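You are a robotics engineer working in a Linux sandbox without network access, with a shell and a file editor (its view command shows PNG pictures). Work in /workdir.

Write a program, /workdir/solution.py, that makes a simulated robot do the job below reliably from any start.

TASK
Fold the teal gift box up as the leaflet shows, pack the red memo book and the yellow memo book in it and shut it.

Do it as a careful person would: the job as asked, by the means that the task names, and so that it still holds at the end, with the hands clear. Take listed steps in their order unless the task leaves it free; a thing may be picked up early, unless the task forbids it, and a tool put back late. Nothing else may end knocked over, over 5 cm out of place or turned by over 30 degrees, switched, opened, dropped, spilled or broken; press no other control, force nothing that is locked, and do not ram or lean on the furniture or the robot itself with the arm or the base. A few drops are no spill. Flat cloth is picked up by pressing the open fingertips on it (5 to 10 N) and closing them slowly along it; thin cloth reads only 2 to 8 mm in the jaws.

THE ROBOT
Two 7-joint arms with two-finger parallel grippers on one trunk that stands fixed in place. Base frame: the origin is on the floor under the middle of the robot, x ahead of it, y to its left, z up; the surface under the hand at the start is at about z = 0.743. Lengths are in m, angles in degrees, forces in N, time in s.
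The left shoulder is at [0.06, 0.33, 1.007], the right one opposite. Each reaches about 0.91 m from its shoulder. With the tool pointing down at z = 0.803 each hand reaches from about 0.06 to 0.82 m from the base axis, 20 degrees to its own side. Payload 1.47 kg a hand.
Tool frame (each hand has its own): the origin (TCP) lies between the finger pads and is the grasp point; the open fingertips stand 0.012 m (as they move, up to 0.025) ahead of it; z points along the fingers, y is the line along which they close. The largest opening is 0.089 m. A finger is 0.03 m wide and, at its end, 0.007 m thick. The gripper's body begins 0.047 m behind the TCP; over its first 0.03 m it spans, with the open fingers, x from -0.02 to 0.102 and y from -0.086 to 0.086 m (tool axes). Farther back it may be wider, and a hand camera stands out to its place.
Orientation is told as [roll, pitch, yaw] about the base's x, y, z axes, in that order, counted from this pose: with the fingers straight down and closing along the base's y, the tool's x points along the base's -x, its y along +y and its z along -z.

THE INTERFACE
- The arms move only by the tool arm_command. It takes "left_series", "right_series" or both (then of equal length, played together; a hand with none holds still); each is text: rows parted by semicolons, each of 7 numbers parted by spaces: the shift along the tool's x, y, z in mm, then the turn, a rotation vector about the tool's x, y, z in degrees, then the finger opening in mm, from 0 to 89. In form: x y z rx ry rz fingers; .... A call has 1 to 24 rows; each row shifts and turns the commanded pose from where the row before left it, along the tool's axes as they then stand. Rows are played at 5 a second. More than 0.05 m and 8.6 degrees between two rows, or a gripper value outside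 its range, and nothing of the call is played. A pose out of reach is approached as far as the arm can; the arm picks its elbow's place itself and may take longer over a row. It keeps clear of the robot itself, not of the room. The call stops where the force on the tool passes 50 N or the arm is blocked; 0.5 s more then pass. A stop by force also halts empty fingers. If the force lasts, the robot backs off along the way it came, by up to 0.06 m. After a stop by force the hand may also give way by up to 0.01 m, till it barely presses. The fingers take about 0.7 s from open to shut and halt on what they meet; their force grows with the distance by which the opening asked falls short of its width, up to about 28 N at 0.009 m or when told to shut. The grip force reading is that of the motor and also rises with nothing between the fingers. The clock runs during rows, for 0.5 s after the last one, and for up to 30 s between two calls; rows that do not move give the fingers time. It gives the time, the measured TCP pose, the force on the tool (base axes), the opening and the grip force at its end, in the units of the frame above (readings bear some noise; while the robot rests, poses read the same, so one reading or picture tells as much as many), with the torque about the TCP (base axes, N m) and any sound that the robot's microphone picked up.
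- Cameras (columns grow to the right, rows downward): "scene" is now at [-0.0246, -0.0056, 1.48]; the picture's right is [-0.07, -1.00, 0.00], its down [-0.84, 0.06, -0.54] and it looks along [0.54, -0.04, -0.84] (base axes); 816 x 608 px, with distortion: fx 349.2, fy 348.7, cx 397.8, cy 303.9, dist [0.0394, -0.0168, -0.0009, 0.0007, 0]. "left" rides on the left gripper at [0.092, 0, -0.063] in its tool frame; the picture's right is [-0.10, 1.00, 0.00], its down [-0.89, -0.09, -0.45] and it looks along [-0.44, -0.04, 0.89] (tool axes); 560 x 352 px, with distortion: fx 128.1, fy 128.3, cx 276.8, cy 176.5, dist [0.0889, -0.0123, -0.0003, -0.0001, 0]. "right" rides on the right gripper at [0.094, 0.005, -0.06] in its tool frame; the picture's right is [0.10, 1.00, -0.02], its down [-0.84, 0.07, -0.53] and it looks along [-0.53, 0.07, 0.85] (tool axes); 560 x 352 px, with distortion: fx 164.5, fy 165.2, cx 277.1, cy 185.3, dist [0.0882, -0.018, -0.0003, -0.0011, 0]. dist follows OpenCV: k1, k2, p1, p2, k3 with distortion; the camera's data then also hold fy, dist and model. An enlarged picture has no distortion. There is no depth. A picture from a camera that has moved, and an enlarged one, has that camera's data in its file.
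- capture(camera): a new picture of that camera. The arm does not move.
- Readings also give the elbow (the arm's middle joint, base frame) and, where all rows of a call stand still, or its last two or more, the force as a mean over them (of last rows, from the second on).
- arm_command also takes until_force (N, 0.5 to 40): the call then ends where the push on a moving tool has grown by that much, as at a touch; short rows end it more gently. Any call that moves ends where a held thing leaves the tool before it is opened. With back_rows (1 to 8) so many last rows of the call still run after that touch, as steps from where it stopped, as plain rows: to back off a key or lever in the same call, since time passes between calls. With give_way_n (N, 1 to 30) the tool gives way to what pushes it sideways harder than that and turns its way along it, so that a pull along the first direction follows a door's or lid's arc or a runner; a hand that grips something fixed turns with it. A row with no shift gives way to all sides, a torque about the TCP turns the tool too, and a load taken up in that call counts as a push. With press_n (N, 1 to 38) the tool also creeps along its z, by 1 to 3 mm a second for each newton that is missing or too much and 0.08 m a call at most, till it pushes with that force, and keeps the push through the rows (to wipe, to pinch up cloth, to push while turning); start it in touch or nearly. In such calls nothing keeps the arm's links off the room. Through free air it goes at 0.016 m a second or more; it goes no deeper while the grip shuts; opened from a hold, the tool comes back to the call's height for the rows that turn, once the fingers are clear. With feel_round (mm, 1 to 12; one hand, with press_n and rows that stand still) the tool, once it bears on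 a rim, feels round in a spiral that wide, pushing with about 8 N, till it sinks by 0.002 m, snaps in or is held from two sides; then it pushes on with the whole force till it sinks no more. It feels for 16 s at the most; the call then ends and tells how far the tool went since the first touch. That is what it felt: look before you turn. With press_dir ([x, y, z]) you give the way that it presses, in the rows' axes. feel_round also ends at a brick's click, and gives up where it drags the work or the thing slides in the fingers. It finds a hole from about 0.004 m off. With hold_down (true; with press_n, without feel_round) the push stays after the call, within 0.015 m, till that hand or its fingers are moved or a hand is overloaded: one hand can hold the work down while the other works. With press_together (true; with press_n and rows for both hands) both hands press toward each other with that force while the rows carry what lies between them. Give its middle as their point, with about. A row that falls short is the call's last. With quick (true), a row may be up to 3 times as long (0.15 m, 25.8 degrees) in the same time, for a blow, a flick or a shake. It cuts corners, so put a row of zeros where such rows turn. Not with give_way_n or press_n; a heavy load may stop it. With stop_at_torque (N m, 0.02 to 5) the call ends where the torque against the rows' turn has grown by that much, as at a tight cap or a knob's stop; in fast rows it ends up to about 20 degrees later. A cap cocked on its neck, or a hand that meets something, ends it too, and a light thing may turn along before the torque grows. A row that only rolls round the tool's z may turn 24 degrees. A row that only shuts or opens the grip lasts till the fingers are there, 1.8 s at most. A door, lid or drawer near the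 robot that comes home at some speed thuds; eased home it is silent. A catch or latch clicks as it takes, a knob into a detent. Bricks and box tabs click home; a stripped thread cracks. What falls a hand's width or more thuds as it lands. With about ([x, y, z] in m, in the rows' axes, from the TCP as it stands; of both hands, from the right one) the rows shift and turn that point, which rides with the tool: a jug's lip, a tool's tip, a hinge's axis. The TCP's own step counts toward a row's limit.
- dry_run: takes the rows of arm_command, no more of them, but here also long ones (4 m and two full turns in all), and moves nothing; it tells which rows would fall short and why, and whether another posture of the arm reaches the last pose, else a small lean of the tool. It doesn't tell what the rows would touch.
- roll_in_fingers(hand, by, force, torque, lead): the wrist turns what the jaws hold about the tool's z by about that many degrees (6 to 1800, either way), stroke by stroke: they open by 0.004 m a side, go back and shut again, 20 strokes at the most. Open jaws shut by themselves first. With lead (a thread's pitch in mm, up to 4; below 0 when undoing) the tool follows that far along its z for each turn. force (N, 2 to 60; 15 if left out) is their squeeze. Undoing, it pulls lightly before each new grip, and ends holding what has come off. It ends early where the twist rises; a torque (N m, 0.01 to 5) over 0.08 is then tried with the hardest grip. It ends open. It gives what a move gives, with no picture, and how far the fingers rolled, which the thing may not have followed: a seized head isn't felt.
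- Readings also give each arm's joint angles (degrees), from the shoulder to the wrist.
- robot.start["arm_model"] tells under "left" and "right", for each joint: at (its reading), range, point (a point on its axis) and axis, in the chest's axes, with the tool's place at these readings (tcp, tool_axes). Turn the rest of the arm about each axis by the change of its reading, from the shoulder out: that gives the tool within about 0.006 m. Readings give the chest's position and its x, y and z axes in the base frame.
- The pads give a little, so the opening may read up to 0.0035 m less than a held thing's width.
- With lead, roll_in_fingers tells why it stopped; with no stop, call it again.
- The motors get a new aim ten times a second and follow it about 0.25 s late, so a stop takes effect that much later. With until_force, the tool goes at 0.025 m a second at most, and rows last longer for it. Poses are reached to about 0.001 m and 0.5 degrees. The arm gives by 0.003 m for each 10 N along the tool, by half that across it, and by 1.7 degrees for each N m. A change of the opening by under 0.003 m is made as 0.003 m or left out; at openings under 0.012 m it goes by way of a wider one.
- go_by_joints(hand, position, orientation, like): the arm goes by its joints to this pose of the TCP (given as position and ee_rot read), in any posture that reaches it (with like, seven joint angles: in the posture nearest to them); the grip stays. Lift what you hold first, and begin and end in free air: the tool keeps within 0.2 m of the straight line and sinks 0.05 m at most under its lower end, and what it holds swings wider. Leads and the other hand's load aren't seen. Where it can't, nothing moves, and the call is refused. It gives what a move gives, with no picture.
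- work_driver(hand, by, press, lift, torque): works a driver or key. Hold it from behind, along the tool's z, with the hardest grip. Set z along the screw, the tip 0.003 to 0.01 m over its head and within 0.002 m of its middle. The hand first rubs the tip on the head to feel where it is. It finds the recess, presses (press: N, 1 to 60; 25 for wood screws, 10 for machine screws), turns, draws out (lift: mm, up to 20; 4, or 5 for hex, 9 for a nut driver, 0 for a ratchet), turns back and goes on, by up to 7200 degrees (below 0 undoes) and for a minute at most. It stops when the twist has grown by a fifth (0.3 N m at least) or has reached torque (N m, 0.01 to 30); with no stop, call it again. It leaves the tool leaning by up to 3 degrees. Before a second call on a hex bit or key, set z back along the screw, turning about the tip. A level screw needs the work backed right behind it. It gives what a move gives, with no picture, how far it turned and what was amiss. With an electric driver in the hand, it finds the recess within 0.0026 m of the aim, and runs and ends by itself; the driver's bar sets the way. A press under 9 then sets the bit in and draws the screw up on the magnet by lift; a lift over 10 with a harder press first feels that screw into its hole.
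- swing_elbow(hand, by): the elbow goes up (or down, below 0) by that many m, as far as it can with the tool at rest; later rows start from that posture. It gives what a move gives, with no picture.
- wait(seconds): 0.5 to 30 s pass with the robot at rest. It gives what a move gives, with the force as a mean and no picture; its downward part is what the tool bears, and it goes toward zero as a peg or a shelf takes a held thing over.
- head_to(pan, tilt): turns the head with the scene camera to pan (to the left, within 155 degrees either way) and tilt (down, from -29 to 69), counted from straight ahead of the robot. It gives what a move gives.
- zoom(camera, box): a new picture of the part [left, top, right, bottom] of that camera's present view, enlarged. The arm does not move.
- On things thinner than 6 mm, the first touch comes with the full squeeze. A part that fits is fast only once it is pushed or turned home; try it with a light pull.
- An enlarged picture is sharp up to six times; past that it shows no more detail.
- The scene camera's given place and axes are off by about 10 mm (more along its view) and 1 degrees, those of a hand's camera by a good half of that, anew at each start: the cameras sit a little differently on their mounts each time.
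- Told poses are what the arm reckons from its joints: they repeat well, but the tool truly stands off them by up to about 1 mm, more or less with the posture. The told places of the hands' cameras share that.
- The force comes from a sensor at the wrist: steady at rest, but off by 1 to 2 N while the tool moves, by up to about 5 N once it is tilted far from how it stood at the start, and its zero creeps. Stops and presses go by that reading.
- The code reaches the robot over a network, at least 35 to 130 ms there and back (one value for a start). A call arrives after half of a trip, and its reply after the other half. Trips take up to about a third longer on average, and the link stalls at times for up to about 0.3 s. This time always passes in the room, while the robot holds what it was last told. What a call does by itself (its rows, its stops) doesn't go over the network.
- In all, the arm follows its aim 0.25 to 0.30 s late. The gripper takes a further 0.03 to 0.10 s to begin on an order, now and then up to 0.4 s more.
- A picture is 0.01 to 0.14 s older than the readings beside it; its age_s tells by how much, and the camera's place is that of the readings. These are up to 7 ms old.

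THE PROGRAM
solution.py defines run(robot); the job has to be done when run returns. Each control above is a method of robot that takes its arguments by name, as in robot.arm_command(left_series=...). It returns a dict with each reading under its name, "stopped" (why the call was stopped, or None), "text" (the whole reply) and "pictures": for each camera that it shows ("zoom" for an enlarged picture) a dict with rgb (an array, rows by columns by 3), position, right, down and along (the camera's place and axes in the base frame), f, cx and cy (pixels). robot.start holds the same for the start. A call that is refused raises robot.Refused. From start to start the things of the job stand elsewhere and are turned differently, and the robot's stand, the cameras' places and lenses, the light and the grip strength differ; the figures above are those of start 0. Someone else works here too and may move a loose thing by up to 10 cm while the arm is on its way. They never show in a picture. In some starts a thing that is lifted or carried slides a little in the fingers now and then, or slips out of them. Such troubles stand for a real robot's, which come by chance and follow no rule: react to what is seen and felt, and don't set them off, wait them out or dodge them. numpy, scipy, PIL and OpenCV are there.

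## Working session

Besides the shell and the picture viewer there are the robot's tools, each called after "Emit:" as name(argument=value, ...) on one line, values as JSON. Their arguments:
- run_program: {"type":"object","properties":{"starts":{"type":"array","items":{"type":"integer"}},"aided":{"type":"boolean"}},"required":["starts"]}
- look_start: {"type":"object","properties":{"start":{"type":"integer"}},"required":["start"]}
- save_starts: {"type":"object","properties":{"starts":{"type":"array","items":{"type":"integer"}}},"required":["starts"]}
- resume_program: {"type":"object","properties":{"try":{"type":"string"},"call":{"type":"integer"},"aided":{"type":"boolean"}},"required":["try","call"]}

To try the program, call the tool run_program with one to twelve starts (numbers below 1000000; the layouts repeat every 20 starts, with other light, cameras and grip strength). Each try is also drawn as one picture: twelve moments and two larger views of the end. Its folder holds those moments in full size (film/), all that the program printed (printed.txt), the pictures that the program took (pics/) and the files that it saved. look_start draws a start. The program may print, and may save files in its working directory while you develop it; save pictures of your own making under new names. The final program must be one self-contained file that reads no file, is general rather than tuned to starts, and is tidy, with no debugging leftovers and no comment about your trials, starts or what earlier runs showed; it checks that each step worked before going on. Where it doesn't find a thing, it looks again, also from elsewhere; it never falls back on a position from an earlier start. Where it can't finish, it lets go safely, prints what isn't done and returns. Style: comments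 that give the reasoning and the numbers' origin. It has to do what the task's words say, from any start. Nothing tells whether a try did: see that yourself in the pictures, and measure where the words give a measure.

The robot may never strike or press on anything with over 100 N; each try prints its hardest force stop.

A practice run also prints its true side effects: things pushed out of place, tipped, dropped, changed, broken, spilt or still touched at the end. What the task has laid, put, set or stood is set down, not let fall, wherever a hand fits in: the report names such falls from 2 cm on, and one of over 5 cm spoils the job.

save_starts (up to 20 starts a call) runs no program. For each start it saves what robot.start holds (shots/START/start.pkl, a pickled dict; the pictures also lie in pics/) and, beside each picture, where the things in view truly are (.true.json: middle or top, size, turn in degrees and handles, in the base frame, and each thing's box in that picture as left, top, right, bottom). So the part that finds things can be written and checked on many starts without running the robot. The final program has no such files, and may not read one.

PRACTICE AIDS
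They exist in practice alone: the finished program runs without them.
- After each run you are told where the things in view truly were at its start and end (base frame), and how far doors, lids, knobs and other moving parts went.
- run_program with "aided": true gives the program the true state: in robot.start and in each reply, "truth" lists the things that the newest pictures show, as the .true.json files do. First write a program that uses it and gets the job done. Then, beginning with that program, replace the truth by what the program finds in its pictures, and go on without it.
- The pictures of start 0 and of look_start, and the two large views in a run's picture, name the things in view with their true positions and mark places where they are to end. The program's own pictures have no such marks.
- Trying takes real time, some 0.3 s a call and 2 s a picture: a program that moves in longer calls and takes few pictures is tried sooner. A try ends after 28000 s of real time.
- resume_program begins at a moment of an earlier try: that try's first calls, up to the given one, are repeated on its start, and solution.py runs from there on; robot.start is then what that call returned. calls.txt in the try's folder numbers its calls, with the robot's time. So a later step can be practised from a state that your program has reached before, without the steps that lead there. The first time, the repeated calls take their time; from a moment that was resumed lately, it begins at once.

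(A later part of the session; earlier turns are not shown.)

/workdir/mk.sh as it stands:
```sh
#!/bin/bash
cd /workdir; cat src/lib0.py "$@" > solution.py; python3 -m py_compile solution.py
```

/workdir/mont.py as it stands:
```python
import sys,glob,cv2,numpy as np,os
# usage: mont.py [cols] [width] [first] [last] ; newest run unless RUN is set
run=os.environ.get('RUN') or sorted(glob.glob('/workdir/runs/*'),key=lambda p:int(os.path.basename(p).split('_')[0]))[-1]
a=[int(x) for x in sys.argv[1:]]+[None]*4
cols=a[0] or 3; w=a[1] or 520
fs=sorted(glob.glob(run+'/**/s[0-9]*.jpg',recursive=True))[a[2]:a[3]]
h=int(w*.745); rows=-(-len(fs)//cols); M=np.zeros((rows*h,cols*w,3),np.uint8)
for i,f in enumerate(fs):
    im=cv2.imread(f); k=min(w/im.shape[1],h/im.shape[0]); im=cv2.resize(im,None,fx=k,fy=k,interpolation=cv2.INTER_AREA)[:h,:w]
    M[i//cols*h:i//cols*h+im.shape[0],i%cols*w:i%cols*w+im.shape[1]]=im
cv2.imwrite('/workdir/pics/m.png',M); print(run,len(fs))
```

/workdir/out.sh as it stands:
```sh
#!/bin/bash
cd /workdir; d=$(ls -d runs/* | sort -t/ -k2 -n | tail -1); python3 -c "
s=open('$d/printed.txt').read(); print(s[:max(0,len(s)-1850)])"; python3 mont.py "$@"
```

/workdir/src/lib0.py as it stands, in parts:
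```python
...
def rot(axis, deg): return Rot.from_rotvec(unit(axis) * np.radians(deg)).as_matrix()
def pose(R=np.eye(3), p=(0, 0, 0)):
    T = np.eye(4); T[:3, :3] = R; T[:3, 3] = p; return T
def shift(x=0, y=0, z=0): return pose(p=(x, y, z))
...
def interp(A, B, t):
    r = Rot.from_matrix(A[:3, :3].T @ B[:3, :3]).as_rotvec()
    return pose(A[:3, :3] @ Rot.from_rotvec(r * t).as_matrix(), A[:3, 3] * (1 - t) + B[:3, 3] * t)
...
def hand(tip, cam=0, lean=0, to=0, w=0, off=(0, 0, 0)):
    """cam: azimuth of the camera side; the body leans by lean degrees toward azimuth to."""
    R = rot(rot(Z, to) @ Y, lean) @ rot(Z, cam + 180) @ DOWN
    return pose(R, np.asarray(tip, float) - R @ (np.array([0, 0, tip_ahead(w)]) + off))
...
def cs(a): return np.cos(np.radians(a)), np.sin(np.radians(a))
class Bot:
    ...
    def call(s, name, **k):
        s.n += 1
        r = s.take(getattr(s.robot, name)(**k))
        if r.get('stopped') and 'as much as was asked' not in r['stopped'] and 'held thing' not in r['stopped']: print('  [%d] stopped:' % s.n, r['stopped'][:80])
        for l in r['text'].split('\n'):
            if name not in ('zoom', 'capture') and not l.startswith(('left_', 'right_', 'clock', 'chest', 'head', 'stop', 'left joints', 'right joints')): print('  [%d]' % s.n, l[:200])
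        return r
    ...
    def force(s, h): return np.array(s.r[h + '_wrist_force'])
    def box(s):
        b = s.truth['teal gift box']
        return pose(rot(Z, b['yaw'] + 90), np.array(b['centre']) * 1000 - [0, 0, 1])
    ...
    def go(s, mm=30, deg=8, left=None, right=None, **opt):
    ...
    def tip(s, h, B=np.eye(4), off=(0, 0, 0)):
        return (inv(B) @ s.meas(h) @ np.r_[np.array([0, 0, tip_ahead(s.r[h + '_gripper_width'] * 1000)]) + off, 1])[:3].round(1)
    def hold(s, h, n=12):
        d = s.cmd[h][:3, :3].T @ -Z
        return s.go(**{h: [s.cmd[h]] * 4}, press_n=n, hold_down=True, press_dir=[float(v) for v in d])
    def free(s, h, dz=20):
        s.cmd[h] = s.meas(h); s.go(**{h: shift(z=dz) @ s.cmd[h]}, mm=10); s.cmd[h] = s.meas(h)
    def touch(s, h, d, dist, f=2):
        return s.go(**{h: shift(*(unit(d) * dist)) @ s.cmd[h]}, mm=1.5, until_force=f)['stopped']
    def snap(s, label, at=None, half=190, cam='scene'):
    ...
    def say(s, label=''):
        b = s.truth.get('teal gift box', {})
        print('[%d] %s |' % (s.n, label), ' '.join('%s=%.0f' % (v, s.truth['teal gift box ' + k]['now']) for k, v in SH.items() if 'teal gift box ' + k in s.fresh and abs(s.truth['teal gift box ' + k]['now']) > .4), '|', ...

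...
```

View /workdir/pics/m.png

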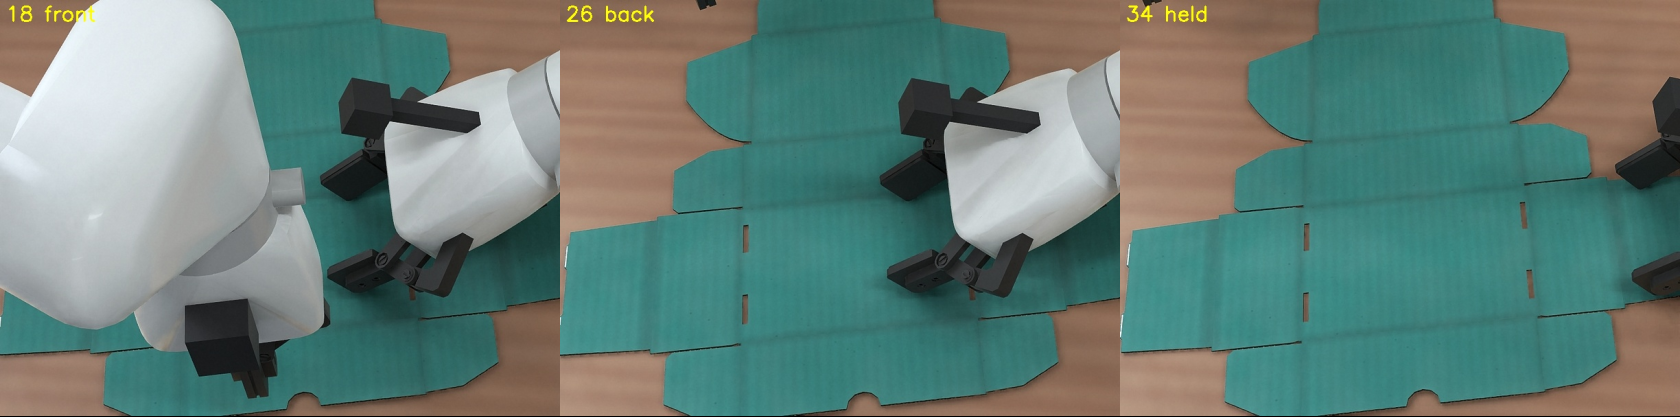

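```bash
cd /workdir
cat > exp/s1.py <<'EOF'
np.set_printoptions(precision=1, suppress=True)
def up(b, h, dz): return shift(z=dz) @ b.cmd[h]
def ang(b, k): return b.truth['teal gift box ' + k]['now']
def hold_at(b, h, u, v, s, n=36, lean=55, w=70, high=60):
    B = b.box(); H = lambda z: (B @ hand([u, v, z], cam=-90 * s, lean=lean, to=90 * s, w=w, off=(-15, 0, 0)), w)
    b.go(**{h: [H(high), H(8)]}); b.touch(h, -Z, 15); b.hold(h, n)
def front(b):
    B = b.box(); off = (15, 0, 0)
    L = lambda u, z, lean=2: (B @ hand([u, 25, z], cam=0, off=off, lean=lean), 0)
    b.go(left=L(-120, 150))
    hold_at(b, 'right', 12, -38, -1, high=150)
    b.go(left=L(-117, 6)); b.touch('left', -Z, 25); z0 = b.tip('left', B, off)[2]
    def P(a):
        c, s = cs(a)
        if a > 90: return L(-53.6 - 45 * c - s, 1 + 45 * s - c, 0)
        r = np.interp(a, [0, 15, 30, 50, 80], [51, 51.5, 53, 52, 45])
        return L(-53.6 - r * c - s, z0 - .9 + r * s, np.interp(a, [2, 16, 60, 90], [2, -15, -15, 0]))
    b.go(left=[L(-115, z0 - .9), P(0), P(8), L(-115, 8), L(-115, z0 - .9), P(0)], mm=2.5); print(z0, b.tip('left', B, off), b.force('left'), ang(b, 'front wall'))
    b.go(left=[P(a) for a in range(0, 25, 2)], mm=4); b.say('24')
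    b.go(left=[P(a) for a in range(24, 55, 5)], mm=6); b.say('54')
    b.go(left=[P(a) for a in range(54, 90, 5)], mm=6); b.say('89')
    for top in (110, 130, 145, 155):
        b.go(left=[P(a) for a in range(60, top + 1, 5)], mm=6); f = b.force('left') @ B[:3, :3]; p = b.tip('left', b.box(), off); a1 = ang(b, 'front wall')
        b.go(left=[P(a) for a in range(top, 45, -10)], mm=12); print(top, a1, f.round(1), 'M', round(f[2] * (p[0] + 53.6) - f[0] * p[2]), 'rest', ang(b, 'front wall'))
        if ang(b, 'front wall') > 87: break
    b.snap('front')
    b.go(left=up(b, 'left', 50))
def back(b):
    B = b.box(); off = (-15, 0, 0)
    n = np.array([.944, .331, 0])
    W = lambda p, lean=2: B @ hand(p, cam=19.3, off=off, lean=lean, to=199)
    e = np.array([203, 92.5, 0])
    b.go(left=[W([-60, 120, 100]), W([100, 120, 100]), W(e + 7 * n + 40 * Z), W(e + 7 * n + 6 * Z)])
    b.touch('left', -Z, 25); z0 = b.tip('left', B, off)[2]
    def Q(a):
        c, s = cs(a); p = e - n * np.interp(a, [0, 6, 35], [4.5, 3.5, 5]); r = p[0] - 53.6
        return W([53.6 + r * c, p[1], z0 - .9 + r * s], np.interp(a, [1, 10], [2, -25]))
    S = W(e + 5 * n + (z0 - .9) * Z)
    b.go(left=[S, Q(0), Q(2), Q(5), W(e + 5 * n + 12 * Z), S, Q(0)], mm=2.5); b.say('first')
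    for a0, a1 in ((0, 6), (6, 14), (14, 36)):
        b.go(left=[Q(a) for a in range(a0, a1 + 1, 1)], mm=3); b.say('back %d' % a1)
    b.snap('back')
    b.go(left=shift(*(B[:3, :3] @ n * 10)) @ b.cmd['left']); b.go(left=shift(y=80) @ b.cmd['left']); b.say('rel')
    b.free('right'); hold_at(b, 'right', 0, -175, -1, w=80, high=20, lean=40)
    b.snap('held')
def back2(b):
    B = b.box()
    T = lambda p: B @ hand(p, cam=0, lean=52, to=90)
    def K(a):
        c, s = cs(a); r = np.interp(a, [0, 25, 60], [125, 125, 78]); d = 15 * abs(s) + 5 * abs(c) + 1
        return T([53.6 + r * c + d * s, np.interp(a, [7, 25], [105, 62]), r * s - d * c])
    b.go(left=[T([180, 150, 60]), T([180, 135, 7]), T([180, 112, 7])], mm=15); b.snap('under')
    b.go(left=[K(a) for a in range(8, 91, 4)], mm=12); b.snap('90')
    b.go(left=[K(a) for a in range(90, 151, 5)], mm=12); b.snap('over')
    b.go(left=[K(a) for a in range(150, 60, -10)]); b.snap('rel')
EOF
echo 'def main(b): front(b); back(b); back2(b)' > exp/r.py; ./mk.sh exp/s1.py exp/r.py
```

```text
(no output)
```

Emit:
run_program(starts=[12], aided=true)

```text
start 12: the program ran to its end; ended at 76 s after 27 calls; force stops 0; side effects: gift box is still touched; picture: runs/023_start12/film.png
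truly, at the start (base frame, m): teal gift box middle [0.437, 0.099, 0.736], turned -86.0 degrees; red memo book middle [0.435, -0.299, 0.753], turned -137.0 degrees; teal gift box inside top [0.441, 0.099, 0.737], turned -86.0 degrees; yellow memo book middle [0.467, -0.211, 0.753], turned -166.0 degrees; stock board middle [0.452, -0.254, 0.74], turned -19.0 degrees; teal gift box left outer wall middle [0.428, 0.208, 0.736], turned to -0.0 degrees (shut 90.0, open 0.0); teal gift box left wall top middle [0.426, 0.239, 0.736], turned to 0.0 degrees (shut 90.0, open 0.0); teal gift box left back ear middle [0.509, 0.206, 0.736], turned to 0.0 degrees (shut 90.0, open 0.0); teal gift box left front ear middle [0.349, 0.194, 0.736], turned to -0.0 degrees (shut 90.0, open 0.0); teal gift box back wall middle [0.518, 0.105, 0.736], turned to -0.0 degrees (shut 90.0, open 0.0); teal gift box front wall middle [0.355, 0.093, 0.736], turned to 0.0 degrees (shut 90.0, open 0.0); teal gift box left inner wall middle [0.424, 0.269, 0.736], turned to 0.0 degrees (shut 90.0, open 0.0); teal gift box left lid wing middle [0.594, 0.204, 0.736], turned to 0.0 degrees (shut 90.0, open 0.0); teal gift box right outer wall middle [0.445, -0.01, 0.736], turned to -0.0 degrees (shut 90.0, open 0.0); teal gift box lid middle [0.599, 0.111, 0.736], turned to -0.0 degrees (shut 90.0, open 0.0); teal gift box right back ear middle [0.524, 0.003, 0.736], turned to 0.0 degrees (shut 90.0, open 0.0)
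truly, at the end (base frame, m): teal gift box middle [0.458, 0.097, 0.736], turned -104.0 degrees; red memo book middle [0.435, -0.299, 0.753], turned -137.0 degrees; teal gift box inside top [0.462, 0.096, 0.737], turned -104.0 degrees; yellow memo book middle [0.467, -0.211, 0.753], turned -166.0 degrees; teal gift box left lid wing middle [0.64, 0.149, 0.737], turned to 1.1 degrees (shut 90.0, open 0.0); teal gift box right outer wall middle [0.432, -0.01, 0.736], turned to 0.0 degrees (shut 90.0, open 0.0); teal gift box front wall middle [0.4, 0.111, 0.764], turned to 77.6 degrees (shut 90.0, open 0.0); teal gift box back wall middle [0.538, 0.077, 0.736], turned to 0.1 degrees (shut 90.0, open 0.0); teal gift box right front ear middle [0.369, 0.015, 0.761], turned to -19.7 degrees (shut 90.0, open 0.0); teal gift box right back ear middle [0.512, -0.021, 0.736], turned to 0.2 degrees (shut 90.0, open 0.0); teal gift box right wall top middle [0.425, -0.04, 0.736], turned to 0.1 degrees (shut 90.0, open 0.0); teal gift box tuck flap middle [0.692, 0.04, 0.736], turned to -0.0 degrees (shut 90.0, open 0.0); teal gift box lid middle [0.616, 0.058, 0.736], turned to -0.1 degrees (shut 90.0, open 0.0); teal gift box right inner wall middle [0.418, -0.069, 0.736], turned to 0.0 degrees (shut 90.0, open 0.0); teal gift box left back ear middle [0.56, 0.177, 0.736], turned to 0.3 degrees (shut 90.0, open 0.0); teal gift box left outer wall middle [0.484, 0.203, 0.736], turned to 0.2 degrees (shut 90.0, open 0.0)
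truly, parts that move: teal gift box left outer wall turns from 90 (shut) to 0 (open) degrees: -0 at the start, -0 to 0.3 on the way, 0.2 at the end; teal gift box left wall top turns from 90 (shut) to 0 (open) degrees: 0 at the start, 0 to 0 on the way, -0 at the end; teal gift box left back ear turns from 90 (shut) to 0 (open) degrees: 0 at the start, 0 to 0.3 on the way, 0.3 at the end; teal gift box left front ear turns from 90 (shut) to 0 (open) degrees: -0 at the start, -0 to -0 on the way, 0 at the end; teal gift box back wall turns from 90 (shut) to 0 (open) degrees: -0 at the start, -0 to 3.2 on the way, 0.1 at the end; teal gift box front wall turns from 90 (shut) to 0 (open) degrees: 0 at the start, 0 to 108.8 on the way, 77.6 at the end; teal gift box left inner wall turns from 90 (shut) to 0 (open) degrees: 0 at the start, 0 to 0 on the way, 0 at the end; teal gift box left lid wing turns from 90 (shut) to 0 (open) degrees: 0 at the start, 0 to 3 on the way, 1.1 at the end
0.3 [-108.    25.4   -0. ] [-9.  -2.4  6.5] 0.8
[8] 24 | F=19 | [0.44, 0.1, 0.736] -87.0 0 FL [-4.2  0.8 -1.2] FR [-2.1 -5.5 35.2]
[9] 54 | F=51 | [0.44, 0.1, 0.736] -87.0 0 FL [-3.1  0.4  0. ] FR [-2.  -5.5 35. ]
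[10] 89 | F=84 RFE=-29 | [0.44, 0.1, 0.736] -87.0 0 FL [-4.2 -1.8  0.2] FR [-1.1 -5.4 35.5]
110 93.5 [-8.9  1.   2.9] M 386 rest 77.2
130 99.8 [-6.6  1.5  3.4] M 254 rest 77.5
145 106.2 [-15.8   2.9  13.1] M 583 rest 77.5
155 108.8 [-20.6   3.5  20.1] M 705 rest 77.7
[20] front | F=78 RFE=-20 | [0.459, 0.096, 0.736] -104.0 0 FL [-0.7  0.4  0. ] FR [ 1.5 -5.2 36.8]
[24] first | F=78 RFE=-20 LW=1 | [0.458, 0.097, 0.736] -104.0 0 FL [ 7.9 -0.2 -0.1] FR [-0.1 -5.1 36.4]
[25] back 6 | F=78 B=3 RFE=-20 LID=4 LW=3 | [0.458, 0.097, 0.736] -104.0 0 FL [4.8 0.9 0.3] FR [ 0.2 -4.1 35.3]
  [26] left hand out of reach, approached as far as the arm can: row 4 (row 4: the arm is stretched; short by 0.001 m and 3.0 degrees)
[27] FAIL | F=78 RFE=-20 LW=1 | [0.458, 0.097, 0.736] -104.0 0 FL [ 0.1 -0.8  0.3] FR [-0.1 -4.9 36.3]
HALT reach [[16.3, 77.8, -7.2, 23.6, 12.1, 93.1, 18.2]]
```

```bash
cd /workdir && ./out.sh 4 420
```

```text
/workdir/runs/023_start12 2
```

View /workdir/pics/m.png

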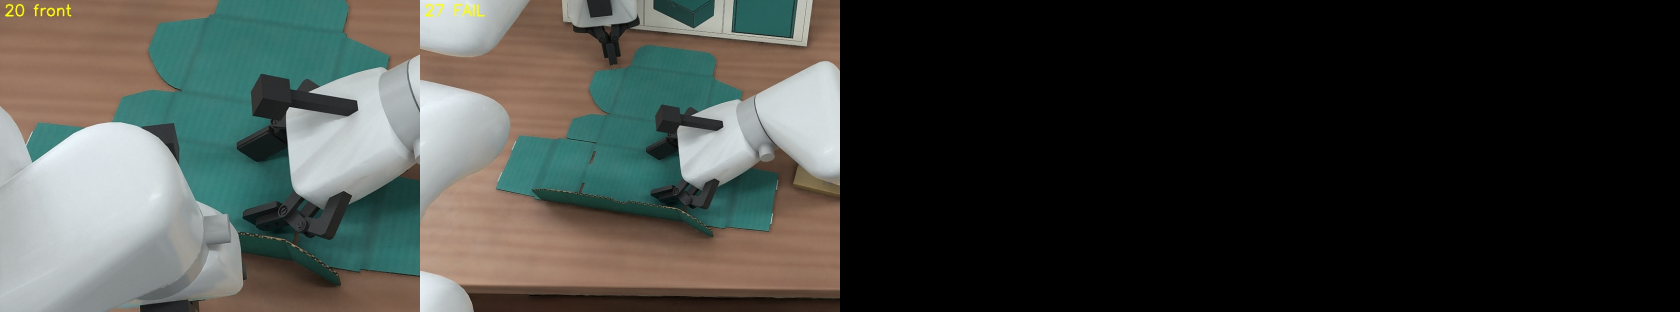

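```bash
cd /workdir && sed -i "s/hold_at(b, 'right', 12, -38, -1, high=150)/hold_at(b, 'right', 165, 15, -1, high=150, lean=45)/; s/for top in (110, 130, 145, 155)/for top in (95, 110, 130, 145, 155)/" exp/s1.py && cat > exp/r.py <<'EOF'
def main(b):
    front(b)
    B = b.box()
    for name, k in (('flat', dict(w=0)), ('xedge', dict(cam=-90, lean=45, to=90, off=(-15, 0, 0))), ('yedge', dict(lean=20, to=90, off=(0, -4.6, 0)))):
        L = lambda u, z: B @ hand([u, 15, z], **k)
        b.go(left=[L(0, 70), L(0, 7)]); b.touch('left', -Z, 15); f0 = b.force('left')
        b.go(left=L(-15, 2), mm=2, press_n=6, press_dir=[float(v) for v in b.cmd['left'][:3, :3].T @ -Z]); print(name, (b.force('left') - f0) @ B[:3, :3]); b.say()
        b.go(left=L(-15, 70))
    b.free('right', 100); b.go(right=shift(y=-150) @ b.cmd['right'])
    B = b.box(); L = lambda u, z, c=0: (B @ hand([u, 0, z], w=80, cam=c), 80)
    b.go(left=[L(0, 70), L(0, 7)]); b.touch('left', -Z, 15); f0 = b.force('left')
    b.go(left=[b.cmd['left']] * 3, press_n=15)
    b.go(left=L(-25, 2), mm=2, press_n=15); print('table', (b.force('left') - f0) @ B[:3, :3]); b.say()
    b.go(left=L(-25, 2, 15), deg=2, press_n=15); print('table', (b.force('left') - f0) @ B[:3, :3], b.r['left_moment']); b.say()
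    b.free('left', 80)
EOF
./mk.sh exp/s1.py exp/r.py
```

```text
(no output)
```

Emit:
run_program(starts=[12], aided=true)

```text
start 12: the program ran to its end; ended at 102 s after 44 calls; force stops 0; side effects: none; picture: runs/024_start12/film.png
truly, at the start (base frame, m): teal gift box middle [0.437, 0.099, 0.736], turned -86.0 degrees; red memo book middle [0.435, -0.299, 0.753], turned -137.0 degrees; teal gift box inside top [0.441, 0.099, 0.737], turned -86.0 degrees; yellow memo book middle [0.467, -0.211, 0.753], turned -166.0 degrees; stock board middle [0.452, -0.254, 0.74], turned -19.0 degrees; teal gift box left outer wall middle [0.428, 0.208, 0.736], turned to -0.0 degrees (shut 90.0, open 0.0); teal gift box left wall top middle [0.426, 0.239, 0.736], turned to 0.0 degrees (shut 90.0, open 0.0); teal gift box left back ear middle [0.509, 0.206, 0.736], turned to 0.0 degrees (shut 90.0, open 0.0); teal gift box left front ear middle [0.349, 0.194, 0.736], turned to -0.0 degrees (shut 90.0, open 0.0); teal gift box back wall middle [0.518, 0.105, 0.736], turned to -0.0 degrees (shut 90.0, open 0.0); teal gift box front wall middle [0.355, 0.093, 0.736], turned to 0.0 degrees (shut 90.0, open 0.0); teal gift box left inner wall middle [0.424, 0.269, 0.736], turned to 0.0 degrees (shut 90.0, open 0.0); teal gift box left lid wing middle [0.594, 0.204, 0.736], turned to 0.0 degrees (shut 90.0, open 0.0); teal gift box right outer wall middle [0.445, -0.01, 0.736], turned to -0.0 degrees (shut 90.0, open 0.0); teal gift box lid middle [0.599, 0.111, 0.736], turned to -0.0 degrees (shut 90.0, open 0.0); teal gift box right back ear middle [0.524, 0.003, 0.736], turned to 0.0 degrees (shut 90.0, open 0.0)
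truly, at the end (base frame, m): teal gift box middle [0.422, 0.097, 0.736], turned -86.0 degrees; red memo book middle [0.435, -0.299, 0.753], turned -137.0 degrees; teal gift box inside top [0.426, 0.097, 0.737], turned -86.0 degrees; yellow memo book middle [0.467, -0.211, 0.753], turned -166.0 degrees; teal gift box front wall middle [0.362, 0.093, 0.763], turned to 76.9 degrees (shut 90.0, open 0.0); teal gift box right lid wing middle [0.593, 0.016, 0.736], turned to 0.2 degrees (shut 90.0, open 0.0); teal gift box right front ear middle [0.37, -0.009, 0.762], turned to -1.1 degrees (shut 90.0, open 0.0); teal gift box back wall middle [0.504, 0.103, 0.736], turned to -0.0 degrees (shut 90.0, open 0.0); teal gift box left front ear middle [0.355, 0.194, 0.762], turned to -1.1 degrees (shut 90.0, open 0.0); teal gift box right outer wall middle [0.43, -0.012, 0.736], turned to 0.0 degrees (shut 90.0, open 0.0); teal gift box left outer wall middle [0.414, 0.206, 0.736], turned to 0.1 degrees (shut 90.0, open 0.0); teal gift box right back ear middle [0.51, 0.002, 0.736], turned to 0.1 degrees (shut 90.0, open 0.0); teal gift box left back ear middle [0.495, 0.205, 0.736], turned to 0.1 degrees (shut 90.0, open 0.0); teal gift box right wall top middle [0.433, -0.043, 0.736], turned to 0.0 degrees (shut 90.0, open 0.0); teal gift box left wall top middle [0.412, 0.237, 0.736], turned to 0.0 degrees (shut 90.0, open 0.0); teal gift box lid middle [0.585, 0.109, 0.736], turned to 0.0 degrees (shut 90.0, open 0.0)
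truly, parts that move: teal gift box left outer wall turns from 90 (shut) to 0 (open) degrees: -0 at the start, -0 to 0.1 on the way, 0.1 at the end; teal gift box left wall top turns from 90 (shut) to 0 (open) degrees: 0 at the start, 0 to 0 on the way, 0 at the end; teal gift box left back ear turns from 90 (shut) to 0 (open) degrees: 0 at the start, 0 to 0.1 on the way, 0.1 at the end; teal gift box left front ear turns from 90 (shut) to 0 (open) degrees: -0 at the start, -8.2 to -0 on the way, -1.1 at the end; teal gift box back wall turns from 90 (shut) to 0 (open) degrees: -0 at the start, -0.1 to 10.8 on the way, -0 at the end; teal gift box front wall turns from 90 (shut) to 0 (open) degrees: 0 at the start, 0 to 147.6 on the way, 76.9 at the end; teal gift box left inner wall turns from 90 (shut) to 0 (open) degrees: 0 at the start, 0 to 0 on the way, 0 at the end; teal gift box left lid wing turns from 90 (shut) to 0 (open) degrees: 0 at the start, 0 to 0.3 on the way, 0.3 at the end
0.1 [-108.5   24.8    0.1] [-10.7  -2.    6.8] -0.0
[8] 24 | F=1 B=4 LID=1 | [0.44, 0.102, 0.743] -86.0 5 FL [-8.2  0.7  0.8] FR [-3.8 -4.9 34.9]
[9] 54 | F=27 B=8 LID=5 | [0.442, 0.102, 0.753] -86.0 13 FL [-2.6  0.3  0.1] FR [-4.1 -5.  34.8]
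[10] 89 | F=64 B=11 LID=5 | [0.442, 0.102, 0.756] -86.0 16 FL [-2.3 -0.1  0.6] FR [-3.8 -4.6 34.7]
95 77.5 [-1.8 -0.1  0.5] M 56 rest 43.6
110 105.2 [-2.4 -1.5  0.6] M 97 rest 51.9
130 127.8 [-2.  -1.   0.7] M 87 rest 64.3
145 141.5 [-3.7 -0.9  2. ] M 169 rest 72.7
155 147.6 [-8.5  1.3  9.1] M 529 rest 79.3
[21] front | F=79 LFE=-1 RFE=-1 | [0.44, 0.102, 0.736] -86.0 0 FL [-0.4  0.3 -0.4] FR [-4.  -4.7 34.9]
flat [3.4 0.3 6.4]
[25]  | F=79 LFE=-1 RFE=-1 | [0.44, 0.102, 0.736] -86.0 0 FL [3.4 0.6 6.4] FR [-3.9 -4.6 34.7]
xedge [2.9 0.4 5.6]
[29]  | F=78 LFE=-1 RFE=-1 | [0.44, 0.102, 0.736] -86.0 0 FL [3.3 2.1 6.3] FR [-4.1 -4.8 34.6]
yedge [3.  0.2 4. ]
[33]  | F=77 LFE=-1 RFE=-1 | [0.44, 0.102, 0.736] -86.0 0 FL [2.9 1.  4.8] FR [-4.1 -4.5 34.9]
table [ 4.9  0.8 13.6]
[41]  | F=77 LFE=-1 RFE=-1 | [0.423, 0.097, 0.736] -86.0 0 FL [ 4.5  0.9 14.2] FR [0.2 0.  0.1]
table [ 1.  -3.5 11.4] [-0.26, -0.13, -0.19]
[42]  | F=77 LFE=-1 RFE=-1 | [0.423, 0.097, 0.736] -86.0 0 FL [ 0.9 -3.6 12. ] FR [ 0.1 -0.1  0. ]
```

```bash
cd /workdir && ./out.sh 4 420
```

```text
/workdir/runs/024_start12 1
```

```bash
cd /workdir
cat > exp/r.py <<'EOF'
def main(b):
    B = pose(rot(Z, 4), [440, 102, 735]); off = (15, 0, 0)
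    L = lambda u, z, lean=2: (B @ hand([u, 25, z], cam=0, off=off, lean=lean), 0)
    def P(a):
        c, s = cs(a)
        return L(-53.6 - (45 if a > 90 else 60) * c - s, 1 + 45 * s - c, 0)
    for top, dwell in ((112, 0), (112, 0), (112, 0), (112, 0), (112, 3), (112, 10), (112, 30), (112, 90), (135, 0), (135, 10), (135, 30)):
        b.go(left=[P(a) for a in list(range(70, top, 5)) + [top]], mm=6)
        M = lambda: round((lambda f, p: f[2] * (p[0] + 53.6) - f[0] * p[2])(b.force('left') @ B[:3, :3], b.tip('left', B, off)))
        m0 = M()
        for k in range(-(-dwell // 30)): b.call('wait', seconds=min(30, dwell))
        a1 = ang(b, 'front wall'); m1 = M()
        b.go(left=[P(a) for a in range(top, 35, -10)], mm=12); r0 = ang(b, 'front wall'); b.call('wait', seconds=5); r1 = ang(b, 'front wall'); b.call('wait', seconds=30)
        print(top, dwell, a1, 'M', m0, m1, 'rest', r0, r1, ang(b, 'front wall'))
    for k in range(6): b.call('wait', seconds=30); print(ang(b, 'front wall'), end=' ')
EOF
./mk.sh exp/s1.py exp/r.py
```

```text
(no output)
```

Emit:
resume_program(try="024_start12", call=10, aided=true)

```text
start 12: the program ran to its end; ended at 853 s after 58 calls; force stops 0; side effects: gift box lid is still touched; picture: runs/025_start12/film.png
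truly, at the start (base frame, m): teal gift box middle [0.437, 0.099, 0.736], turned -86.0 degrees; red memo book middle [0.435, -0.299, 0.753], turned -137.0 degrees; teal gift box inside top [0.441, 0.099, 0.737], turned -86.0 degrees; yellow memo book middle [0.467, -0.211, 0.753], turned -166.0 degrees; stock board middle [0.452, -0.254, 0.74], turned -19.0 degrees; teal gift box left outer wall middle [0.428, 0.208, 0.736], turned to -0.0 degrees (shut 90.0, open 0.0); teal gift box left wall top middle [0.426, 0.239, 0.736], turned to 0.0 degrees (shut 90.0, open 0.0); teal gift box left back ear middle [0.509, 0.206, 0.736], turned to 0.0 degrees (shut 90.0, open 0.0); teal gift box left front ear middle [0.349, 0.194, 0.736], turned to -0.0 degrees (shut 90.0, open 0.0); teal gift box back wall middle [0.518, 0.105, 0.736], turned to -0.0 degrees (shut 90.0, open 0.0); teal gift box front wall middle [0.355, 0.093, 0.736], turned to 0.0 degrees (shut 90.0, open 0.0); teal gift box left inner wall middle [0.424, 0.269, 0.736], turned to 0.0 degrees (shut 90.0, open 0.0); teal gift box left lid wing middle [0.594, 0.204, 0.736], turned to 0.0 degrees (shut 90.0, open 0.0); teal gift box right outer wall middle [0.445, -0.01, 0.736], turned to -0.0 degrees (shut 90.0, open 0.0); teal gift box lid middle [0.599, 0.111, 0.736], turned to -0.0 degrees (shut 90.0, open 0.0); teal gift box right back ear middle [0.524, 0.003, 0.736], turned to 0.0 degrees (shut 90.0, open 0.0)
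truly, at the end (base frame, m): teal gift box middle [0.442, 0.103, 0.738], turned -86.0 degrees; red memo book middle [0.435, -0.299, 0.753], turned -137.0 degrees; teal gift box inside top [0.446, 0.103, 0.739], turned -86.0 degrees; yellow memo book middle [0.467, -0.211, 0.753], turned -166.0 degrees; teal gift box lid middle [0.604, 0.114, 0.736], turned to 0.0 degrees (shut 90.0, open 0.0); teal gift box front wall middle [0.385, 0.099, 0.768], turned to 81.1 degrees (shut 90.0, open 0.0); teal gift box tuck flap middle [0.682, 0.12, 0.736], turned to 0.1 degrees (shut 90.0, open 0.0); teal gift box left lid wing middle [0.599, 0.208, 0.736], turned to 0.4 degrees (shut 90.0, open 0.0); teal gift box back wall middle [0.524, 0.108, 0.736], turned to 2.3 degrees (shut 90.0, open 0.0); teal gift box left front ear middle [0.378, 0.2, 0.767], turned to -0.5 degrees (shut 90.0, open 0.0); teal gift box right lid wing middle [0.612, 0.021, 0.736], turned to 0.3 degrees (shut 90.0, open 0.0); teal gift box left back ear middle [0.515, 0.21, 0.736], turned to 0.2 degrees (shut 90.0, open 0.0); teal gift box right front ear middle [0.393, -0.003, 0.767], turned to -0.5 degrees (shut 90.0, open 0.0); teal gift box right back ear middle [0.529, 0.007, 0.736], turned to 0.2 degrees (shut 90.0, open 0.0); teal gift box left outer wall middle [0.434, 0.212, 0.738], turned to 0.0 degrees (shut 90.0, open 0.0); teal gift box left wall top middle [0.432, 0.243, 0.738], turned to -0.0 degrees (shut 90.0, open 0.0)
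truly, parts that move: teal gift box left outer wall turns from 90 (shut) to 0 (open) degrees: -0 at the start, -0.4 to 0.1 on the way, 0 at the end; teal gift box left wall top turns from 90 (shut) to 0 (open) degrees: 0 at the start, 0 to 0 on the way, -0 at the end; teal gift box left back ear turns from 90 (shut) to 0 (open) degrees: 0 at the start, 0 to 0.2 on the way, 0.2 at the end; teal gift box left front ear turns from 90 (shut) to 0 (open) degrees: -0 at the start, -0.6 to -0 on the way, -0.5 at the end; teal gift box back wall turns from 90 (shut) to 0 (open) degrees: -0 at the start, -0.1 to 10.8 on the way, 2.3 at the end; teal gift box front wall turns from 90 (shut) to 0 (open) degrees: 0 at the start, 0 to 138.2 on the way, 81.1 at the end; teal gift box left inner wall turns from 90 (shut) to 0 (open) degrees: 0 at the start, 0 to 0 on the way, 0 at the end; teal gift box left lid wing turns from 90 (shut) to 0 (open) degrees: 0 at the start, 0 to 0.4 on the way, 0.4 at the end
112 0 116.3 M 130 130 rest 59.1 59.1 59.1
112 0 112.9 M 84 84 rest 60.1 60.1 60.1
112 0 112.0 M 88 88 rest 60.8 60.8 60.8
112 0 113.2 M 106 106 rest 61.4 61.4 61.4
112 3 112.5 M 92 85 rest 62.5 62.5 62.5
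112 10 112.4 M 91 78 rest 62.6 62.6 62.6
112 30 111.7 M 99 82 rest 62.6 62.6 62.6
112 90 110.4 M 76 74 rest 62.6 62.6 62.6
135 0 138.0 M 118 118 rest 70.4 70.4 70.4
135 10 137.3 M 115 71 rest 81.2 81.2 81.2
135 30 136.3 M 80 75 rest 81.2 81.2 81.2
81.2 81.2 81.2 81.1 81.1 81.1
```

```bash
cd /workdir
cat > exp/s1.py <<'EOF'
np.set_printoptions(precision=1, suppress=True)
HAND = {1: 'left', -1: 'right'}
def up(b, h, dz): return shift(z=dz) @ b.cmd[h]
def ang(b, k): return b.truth['teal gift box ' + k]['now']
def arc(a, b, step=5): return np.linspace(a, b, int(np.ceil(abs(b - a) / step)) + 1)
def box(b):
    B = b.box()
    if not hasattr(b, 'z'): b.z = B[2, 3]
    B[2, 3] = b.z
    return B
def side(B, s, p, cam=0, lean=0, to=90, w=0, off=(0, 0, 0)):
    return B @ hand([p[0], s * p[1], p[2]], s * cam, lean, s * to, w, (off[0], s * off[1], off[2])), w
def hold_at(b, s, u, v, n=36, lean=55, w=70, high=60):
    B = box(b); h = HAND[s]; H = lambda z: side(B, s, [u, v, z], -90, lean, w=w, off=(-15, 0, 0))
    b.go(**{h: [H(high), H(8)]}); b.touch(h, -Z, 15); b.hold(h, n)
def pry(b, h, e, az, length, push, top):
    B = box(b); d = np.array([*cs(az), 0]); hinge = np.array([*e, 0]) + length * d; off = (15, 0, 0)
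    L = lambda r, z, lean=2: (B @ hand(hinge - r * d + z * Z, cam=az, lean=lean, to=az, off=off), 0)
    b.go(**{h: [L(length + 7, 50), L(length + 7, 6)]}); b.touch(h, -Z, 15); z0 = b.tip(h, B, off)[2] - .9
    def P(a):
        c, s = cs(a); r = length - np.interp(a, [0, 15, 30, 50, 80], [push, push - .5, 3.7, 4.7, 12])
        return L(r * c + s, z0 + r * s, np.interp(a, [2, 16, 60, 90], [2, -15, -15, 0]))
    S = L(length + 5, z0)
    b.go(**{h: [S, P(0), L(length - push, 9), L(length + 5, 9), S, P(0)]}, mm=2.5); b.say('first')
    b.go(**{h: [P(a) for a in arc(0, 24, 2)]}, mm=4); b.say('24')
    b.go(**{h: [P(a) for a in arc(24, top)]}, mm=6); b.say('top')
    b.go(**{h: [L(length + 10, 40), L(length + 10, 80)]}); b.say('rest')
def K(B, a):
    c, s = cs(a); r = np.interp(a, [0, 25, 60], [125, 125, 78]); d = 15 * abs(s) + 5 * abs(c) + 1
    return side(B, 1, [53.6 + r * c + d * s, np.interp(a, [7, 22], [100, 62]), r * s - d * c], 0, 52)
def walls(b):
    b.go(left=side(box(b), 1, [-120, 50, 150]))
    hold_at(b, -1, 5, 66, w=0, high=150)
    pry(b, 'left', (-110.3, -25), 0, 56.7, 6, 100)
    b.go(left=side(box(b), 1, [50, 150, 100], -90))
    pry(b, 'left', (164, 121), -90, 48.5, 4, 45)
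    B = box(b); T = lambda p: side(B, 1, p, 0, 52)
    b.go(left=[T([180, 150, 60]), T([180, 135, 7]), T([180, 108, 7])], mm=15); b.snap('under')
    b.go(left=[K(B, a) for a in arc(8, 40, 3)], mm=12); b.snap('40')
    b.go(left=[K(B, a) for a in arc(40, 95)], mm=12); b.snap('95')
    b.go(left=[K(B, a) for a in arc(95, 80)], mm=12)
def walls2(b):
    b.free('right'); hold_at(b, -1, 0, 175, w=80, high=20, lean=40)
    B = box(b)
    b.go(left=[K(B, a) for a in arc(80, 147)], mm=12); b.call('wait', seconds=8); b.snap('over')
    b.go(left=[K(B, a) for a in arc(145, 65, 10)]); b.go(left=shift(y=100) @ b.cmd['left']); b.snap('rel')
    B = box(b)
    def F(a):
        c, s = cs(a); d = 15 * abs(s) + 5 * abs(c) + 1
        return side(B, 1, [-53.6 - 40 * c - d * s, 55, 40 * s - d * c], 0, 52, 100)
    b.go(left=[side(B, 1, [-110, 170, 60], 0, 52), side(B, 1, [-115, 55, 30], 0, 52)])
    b.go(left=[F(a) for a in arc(50, 143)], mm=6); b.call('wait', seconds=8); b.snap('over')
    b.go(left=[F(a) for a in arc(140, 60, 10)]); b.go(left=shift(y=100) @ b.cmd['left']); b.snap('rel')
EOF
echo 'def main(b): walls(b); walls2(b)' > exp/r.py; ./mk.sh exp/s1.py exp/r.py
```

```text
(no output)
```

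Emit:
run_program(starts=[12], aided=true)

```text
start 12: the program ran to its end; ended at 109 s after 42 calls; force stops 0; side effects: gift box right inner is still touched; picture: runs/026_start12/film.png
truly, at the start (base frame, m): teal gift box middle [0.437, 0.099, 0.736], turned -86.0 degrees; red memo book middle [0.435, -0.299, 0.753], turned -137.0 degrees; teal gift box inside top [0.441, 0.099, 0.737], turned -86.0 degrees; yellow memo book middle [0.467, -0.211, 0.753], turned -166.0 degrees; stock board middle [0.452, -0.254, 0.74], turned -19.0 degrees; teal gift box left outer wall middle [0.428, 0.208, 0.736], turned to -0.0 degrees (shut 90.0, open 0.0); teal gift box left wall top middle [0.426, 0.239, 0.736], turned to 0.0 degrees (shut 90.0, open 0.0); teal gift box left back ear middle [0.509, 0.206, 0.736], turned to 0.0 degrees (shut 90.0, open 0.0); teal gift box left front ear middle [0.349, 0.194, 0.736], turned to -0.0 degrees (shut 90.0, open 0.0); teal gift box back wall middle [0.518, 0.105, 0.736], turned to -0.0 degrees (shut 90.0, open 0.0); teal gift box front wall middle [0.355, 0.093, 0.736], turned to 0.0 degrees (shut 90.0, open 0.0); teal gift box left inner wall middle [0.424, 0.269, 0.736], turned to 0.0 degrees (shut 90.0, open 0.0); teal gift box left lid wing middle [0.594, 0.204, 0.736], turned to 0.0 degrees (shut 90.0, open 0.0); teal gift box right outer wall middle [0.445, -0.01, 0.736], turned to -0.0 degrees (shut 90.0, open 0.0); teal gift box lid middle [0.599, 0.111, 0.736], turned to -0.0 degrees (shut 90.0, open 0.0); teal gift box right back ear middle [0.524, 0.003, 0.736], turned to 0.0 degrees (shut 90.0, open 0.0)
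truly, at the end (base frame, m): teal gift box middle [0.445, 0.1, 0.736], turned -90.0 degrees; red memo book middle [0.435, -0.299, 0.753], turned -137.0 degrees; teal gift box inside top [0.449, 0.1, 0.737], turned -90.0 degrees; yellow memo book middle [0.467, -0.211, 0.753], turned -166.0 degrees; teal gift box right inner wall middle [0.445, -0.071, 0.736], turned to 0.5 degrees (shut 90.0, open 0.0); teal gift box right wall top middle [0.445, -0.041, 0.736], turned to -0.5 degrees (shut 90.0, open 0.0); teal gift box right outer wall middle [0.445, -0.01, 0.736], turned to -0.0 degrees (shut 90.0, open 0.0); teal gift box left front ear middle [0.388, 0.201, 0.763], turned to -1.2 degrees (shut 90.0, open 0.0); teal gift box right front ear middle [0.388, -0.002, 0.763], turned to -1.2 degrees (shut 90.0, open 0.0); teal gift box left inner wall middle [0.444, 0.27, 0.736], turned to 0.0 degrees (shut 90.0, open 0.0); teal gift box left wall top middle [0.445, 0.24, 0.736], turned to 0.0 degrees (shut 90.0, open 0.0); teal gift box right back ear middle [0.526, -0.002, 0.736], turned to 0.1 degrees (shut 90.0, open 0.0); teal gift box left outer wall middle [0.445, 0.209, 0.736], turned to 0.0 degrees (shut 90.0, open 0.0); teal gift box front wall middle [0.388, 0.099, 0.764], turned to 83.4 degrees (shut 90.0, open 0.0); stock board middle [0.452, -0.254, 0.74], turned -19.0 degrees; teal gift box right lid wing middle [0.61, 0.006, 0.736], turned to 0.6 degrees (shut 90.0, open 0.0)
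truly, parts that move: teal gift box left outer wall turns from 90 (shut) to 0 (open) degrees: -0 at the start, -0 to 0.2 on the way, 0 at the end; teal gift box left wall top turns from 90 (shut) to 0 (open) degrees: 0 at the start, 0 to 0 on the way, 0 at the end; teal gift box left back ear turns from 90 (shut) to 0 (open) degrees: 0 at the start, 0 to 0.1 on the way, 0.1 at the end; teal gift box left front ear turns from 90 (shut) to 0 (open) degrees: -0 at the start, -3.8 to -0 on the way, -1.2 at the end; teal gift box back wall turns from 90 (shut) to 0 (open) degrees: -0 at the start, -0 to -0 on the way, -0 at the end; teal gift box front wall turns from 90 (shut) to 0 (open) degrees: 0 at the start, 0 to 141.1 on the way, 83.4 at the end; teal gift box left inner wall turns from 90 (shut) to 0 (open) degrees: 0 at the start, 0 to 0 on the way, 0 at the end; teal gift box left lid wing turns from 90 (shut) to 0 (open) degrees: 0 at the start, 0 to 50.4 on the way, 50.3 at the end
[8] first |  | [0.44, 0.101, 0.736] -86.0 0 FL [-10.6  -1.2   6.6] FR [-2.8 -6.7 33.9]
[9] 24 | F=19 | [0.441, 0.101, 0.736] -87.0 0 FL [-6.   1.1 -0.3] FR [-2.7 -6.  35.2]
[10] top | F=96 | [0.441, 0.101, 0.736] -87.0 0 FL [-1.7 -0.7  0.8] FR [-2.7 -5.7 35.4]
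[11] rest | F=46 | [0.441, 0.101, 0.736] -87.0 0 FL [-0.5 -0.7  0.1] FR [-2.7 -6.1 35.6]
[15] first | F=46 | [0.441, 0.102, 0.736] -87.0 0 FL [-1.6  5.4  3. ] FR [-2.3 -5.4 35.1]
[16] 24 | F=46 LW=20 | [0.442, 0.102, 0.736] -88.0 0 FL [0.4 5.7 0.7] FR [-2.6 -5.8 35.2]
[17] top | F=46 LW=40 | [0.442, 0.102, 0.736] -88.0 0 FL [-1.1  6.6  3.7] FR [-2.4 -5.6 35.3]
[18] rest | F=46 LW=15 | [0.442, 0.102, 0.736] -88.0 0 FL [-0.2  0.  -0.2] FR [-2.1 -5.5 35.3]
[20] under | F=46 LW=22 | [0.443, 0.102, 0.736] -88.0 0 FL [ 2.3 10.2  3. ] FR [-2.2 -5.7 35.3]
[22] 40 | F=46 LW=50 | [0.444, 0.101, 0.736] -90.0 0 FL [0.8 1.7 0.4] FR [-2.6 -7.1 35.8]
[24] 95 | F=46 LW=50 | [0.444, 0.101, 0.736] -90.0 0 FL [0.7 1.9 0.4] FR [-2.5 -6.6 35.6]
  [26] right off by 19.4 mm 1.8 deg [0.4 0.3 0.9]
[32] over | F=46 | [0.444, 0.1, 0.736] -90.0 0 FL [0.6 2.  0.8] FR [-4.3 -3.6 36.5]
[35] rel | LW=50 | [0.444, 0.1, 0.736] -90.0 0 FL [0.4 1.7 0.6] FR [-4.3 -4.4 37.1]
[39] over | F=141 RT=-0 RI=0 LFE=-4 RFE=-4 | [0.445, 0.1, 0.736] -90.0 0 FL [-0.3  2.   2.5] FR [-4.1 -3.3 37. ]
[42] rel | F=83 RT=-0 RI=0 LFE=-1 RFE=-1 RW=1 | [0.445, 0.1, 0.736] -90.0 0 FL [0.3 2.3 0.7] FR [-4.1 -3.1 36.8]
```

```bash
cd /workdir && ./out.sh 4 420
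```

```text
/workdir/runs/026_start12 7
```

View /workdir/pics/m.png

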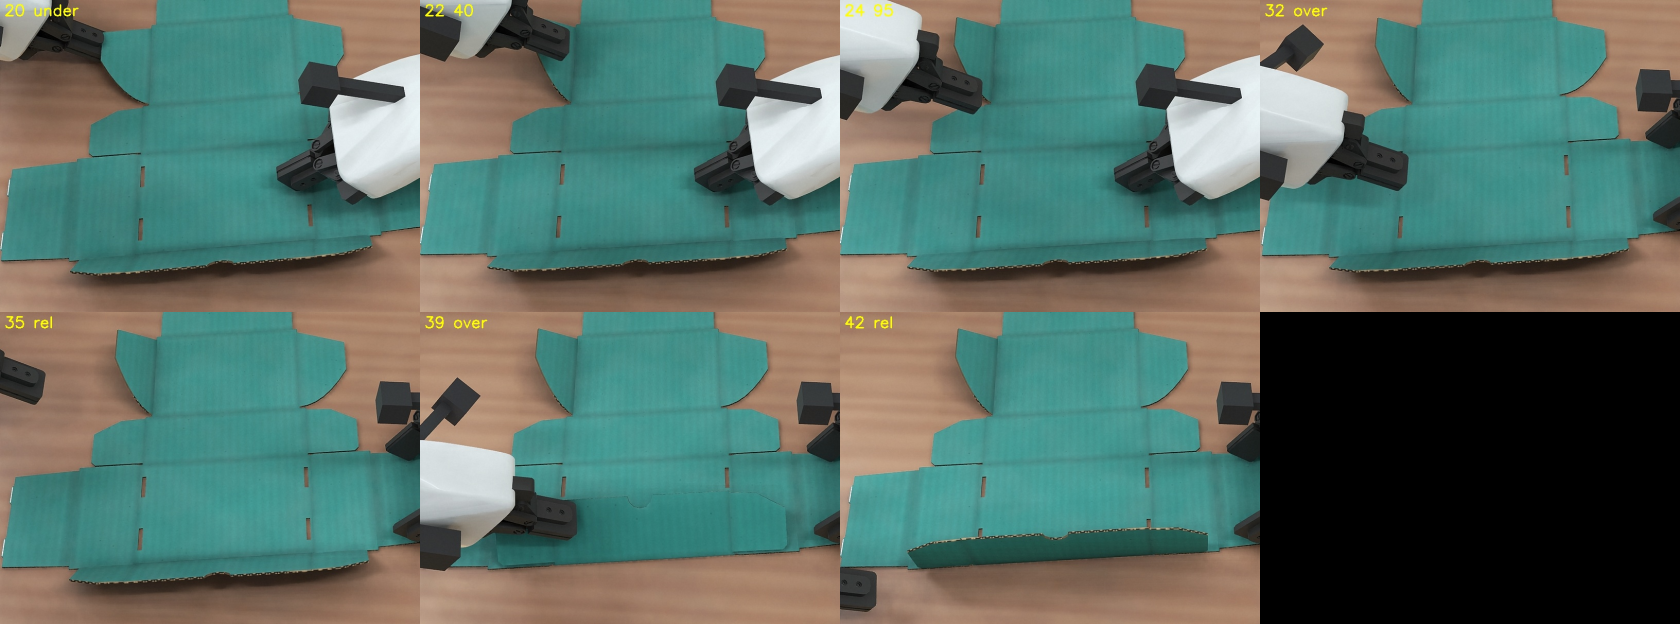

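```bash
cd /workdir && python3 - <<'EOF'
s=open('exp/s1.py').read()
i=s.index('def K(B, a)'); j=s.index('    B = box(b)\n    def F(a)')
s=s[:i]+'''def K(B, a):
    c, s = cs(a); r = np.interp(a, [90, 130], [125, 95])
    if a < 90: return B @ hand([53.6 + 149 * c + 1, 88, r * s], cam=10, off=(-15, 0, 0), lean=12, to=10)
    return B @ hand([53.6 + r * c + s, 84, r * s - c], cam=0, off=(-15, 0, 0), lean=12, to=10)
def back(b):
    B = box(b); off = (-15, 0, 0)
    n = np.array([.944, .331, 0])
    W = lambda p, lean=2: B @ hand(p, cam=19.3, off=off, lean=lean, to=199)
    e = np.array([204.5, 88, 0])
    b.go(left=[W([-60, 120, 100]), W([100, 120, 100]), W(e + 7 * n + 40 * Z), W(e + 7 * n + 6 * Z)])
    b.touch('left', -Z, 25); z0 = b.tip('left', B, off)[2]
    b.go(left=W(e + 7 * n + (z0 + .4) * Z)); b.touch('left', B[:3, :3] @ -n, 14, 2.5); e1 = b.tip('left', B, off); print('edge', (e1 - e) @ n); e = e + ((e1 - e) @ n) * n
    def Q(a):
        c, s = cs(a); p = e - n * np.interp(a, [0, 10, 20, 50], [3, 3, 2, 0]); r = p[0] - 53.6
        return W([53.6 + r * c, p[1], z0 - .9 + r * s - np.interp(a, [12, 50, 90], [0, 15, 24])], np.interp(a, [1, 12], [2, -12]))
    S = W(e + 5 * n + (z0 - .9) * Z)
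    b.go(left=[S, Q(0), W(e - 3.5 * n + 18 * Z), W(e + 5 * n + 18 * Z), S, Q(0)], mm=2.5); b.say('first')
    for a0, a1 in ((0, 8), (8, 16), (16, 30), (30, 50), (50, 90)):
        b.go(left=[Q(a) for a in arc(a0, a1, 1 if a0 < 16 else 2.5)], mm=8); b.say('back %d' % a1)
    b.go(left=[K(B, a) for a in arc(90, 103)], mm=12); b.snap('103')
    b.go(left=[K(B, a) for a in arc(100, 60)], mm=12); b.snap('rel')
def walls(b):
    b.go(left=side(box(b), 1, [-120, 50, 150]))
    hold_at(b, -1, 0, 66, w=0, high=150)
    pry(b, 'left', (-110.3, -25), 0, 56.7, 6, 100)
    back(b)
def walls2(b):
    b.free('right'); hold_at(b, -1, 0, 175, w=80, high=20, lean=40)
    B = box(b)
    b.go(left=[K(B, a) for a in arc(60, 147)], mm=12); b.call('wait', seconds=8); b.snap('over')
    b.go(left=[K(B, a) for a in arc(145, 65, 10)]); b.go(left=shift(y=100) @ b.cmd['left']); b.snap('rel')
'''+s[j:]
open('exp/s1.py','w').write(s)
EOF
./mk.sh exp/s1.py exp/r.py
```

```text
(no output)
```

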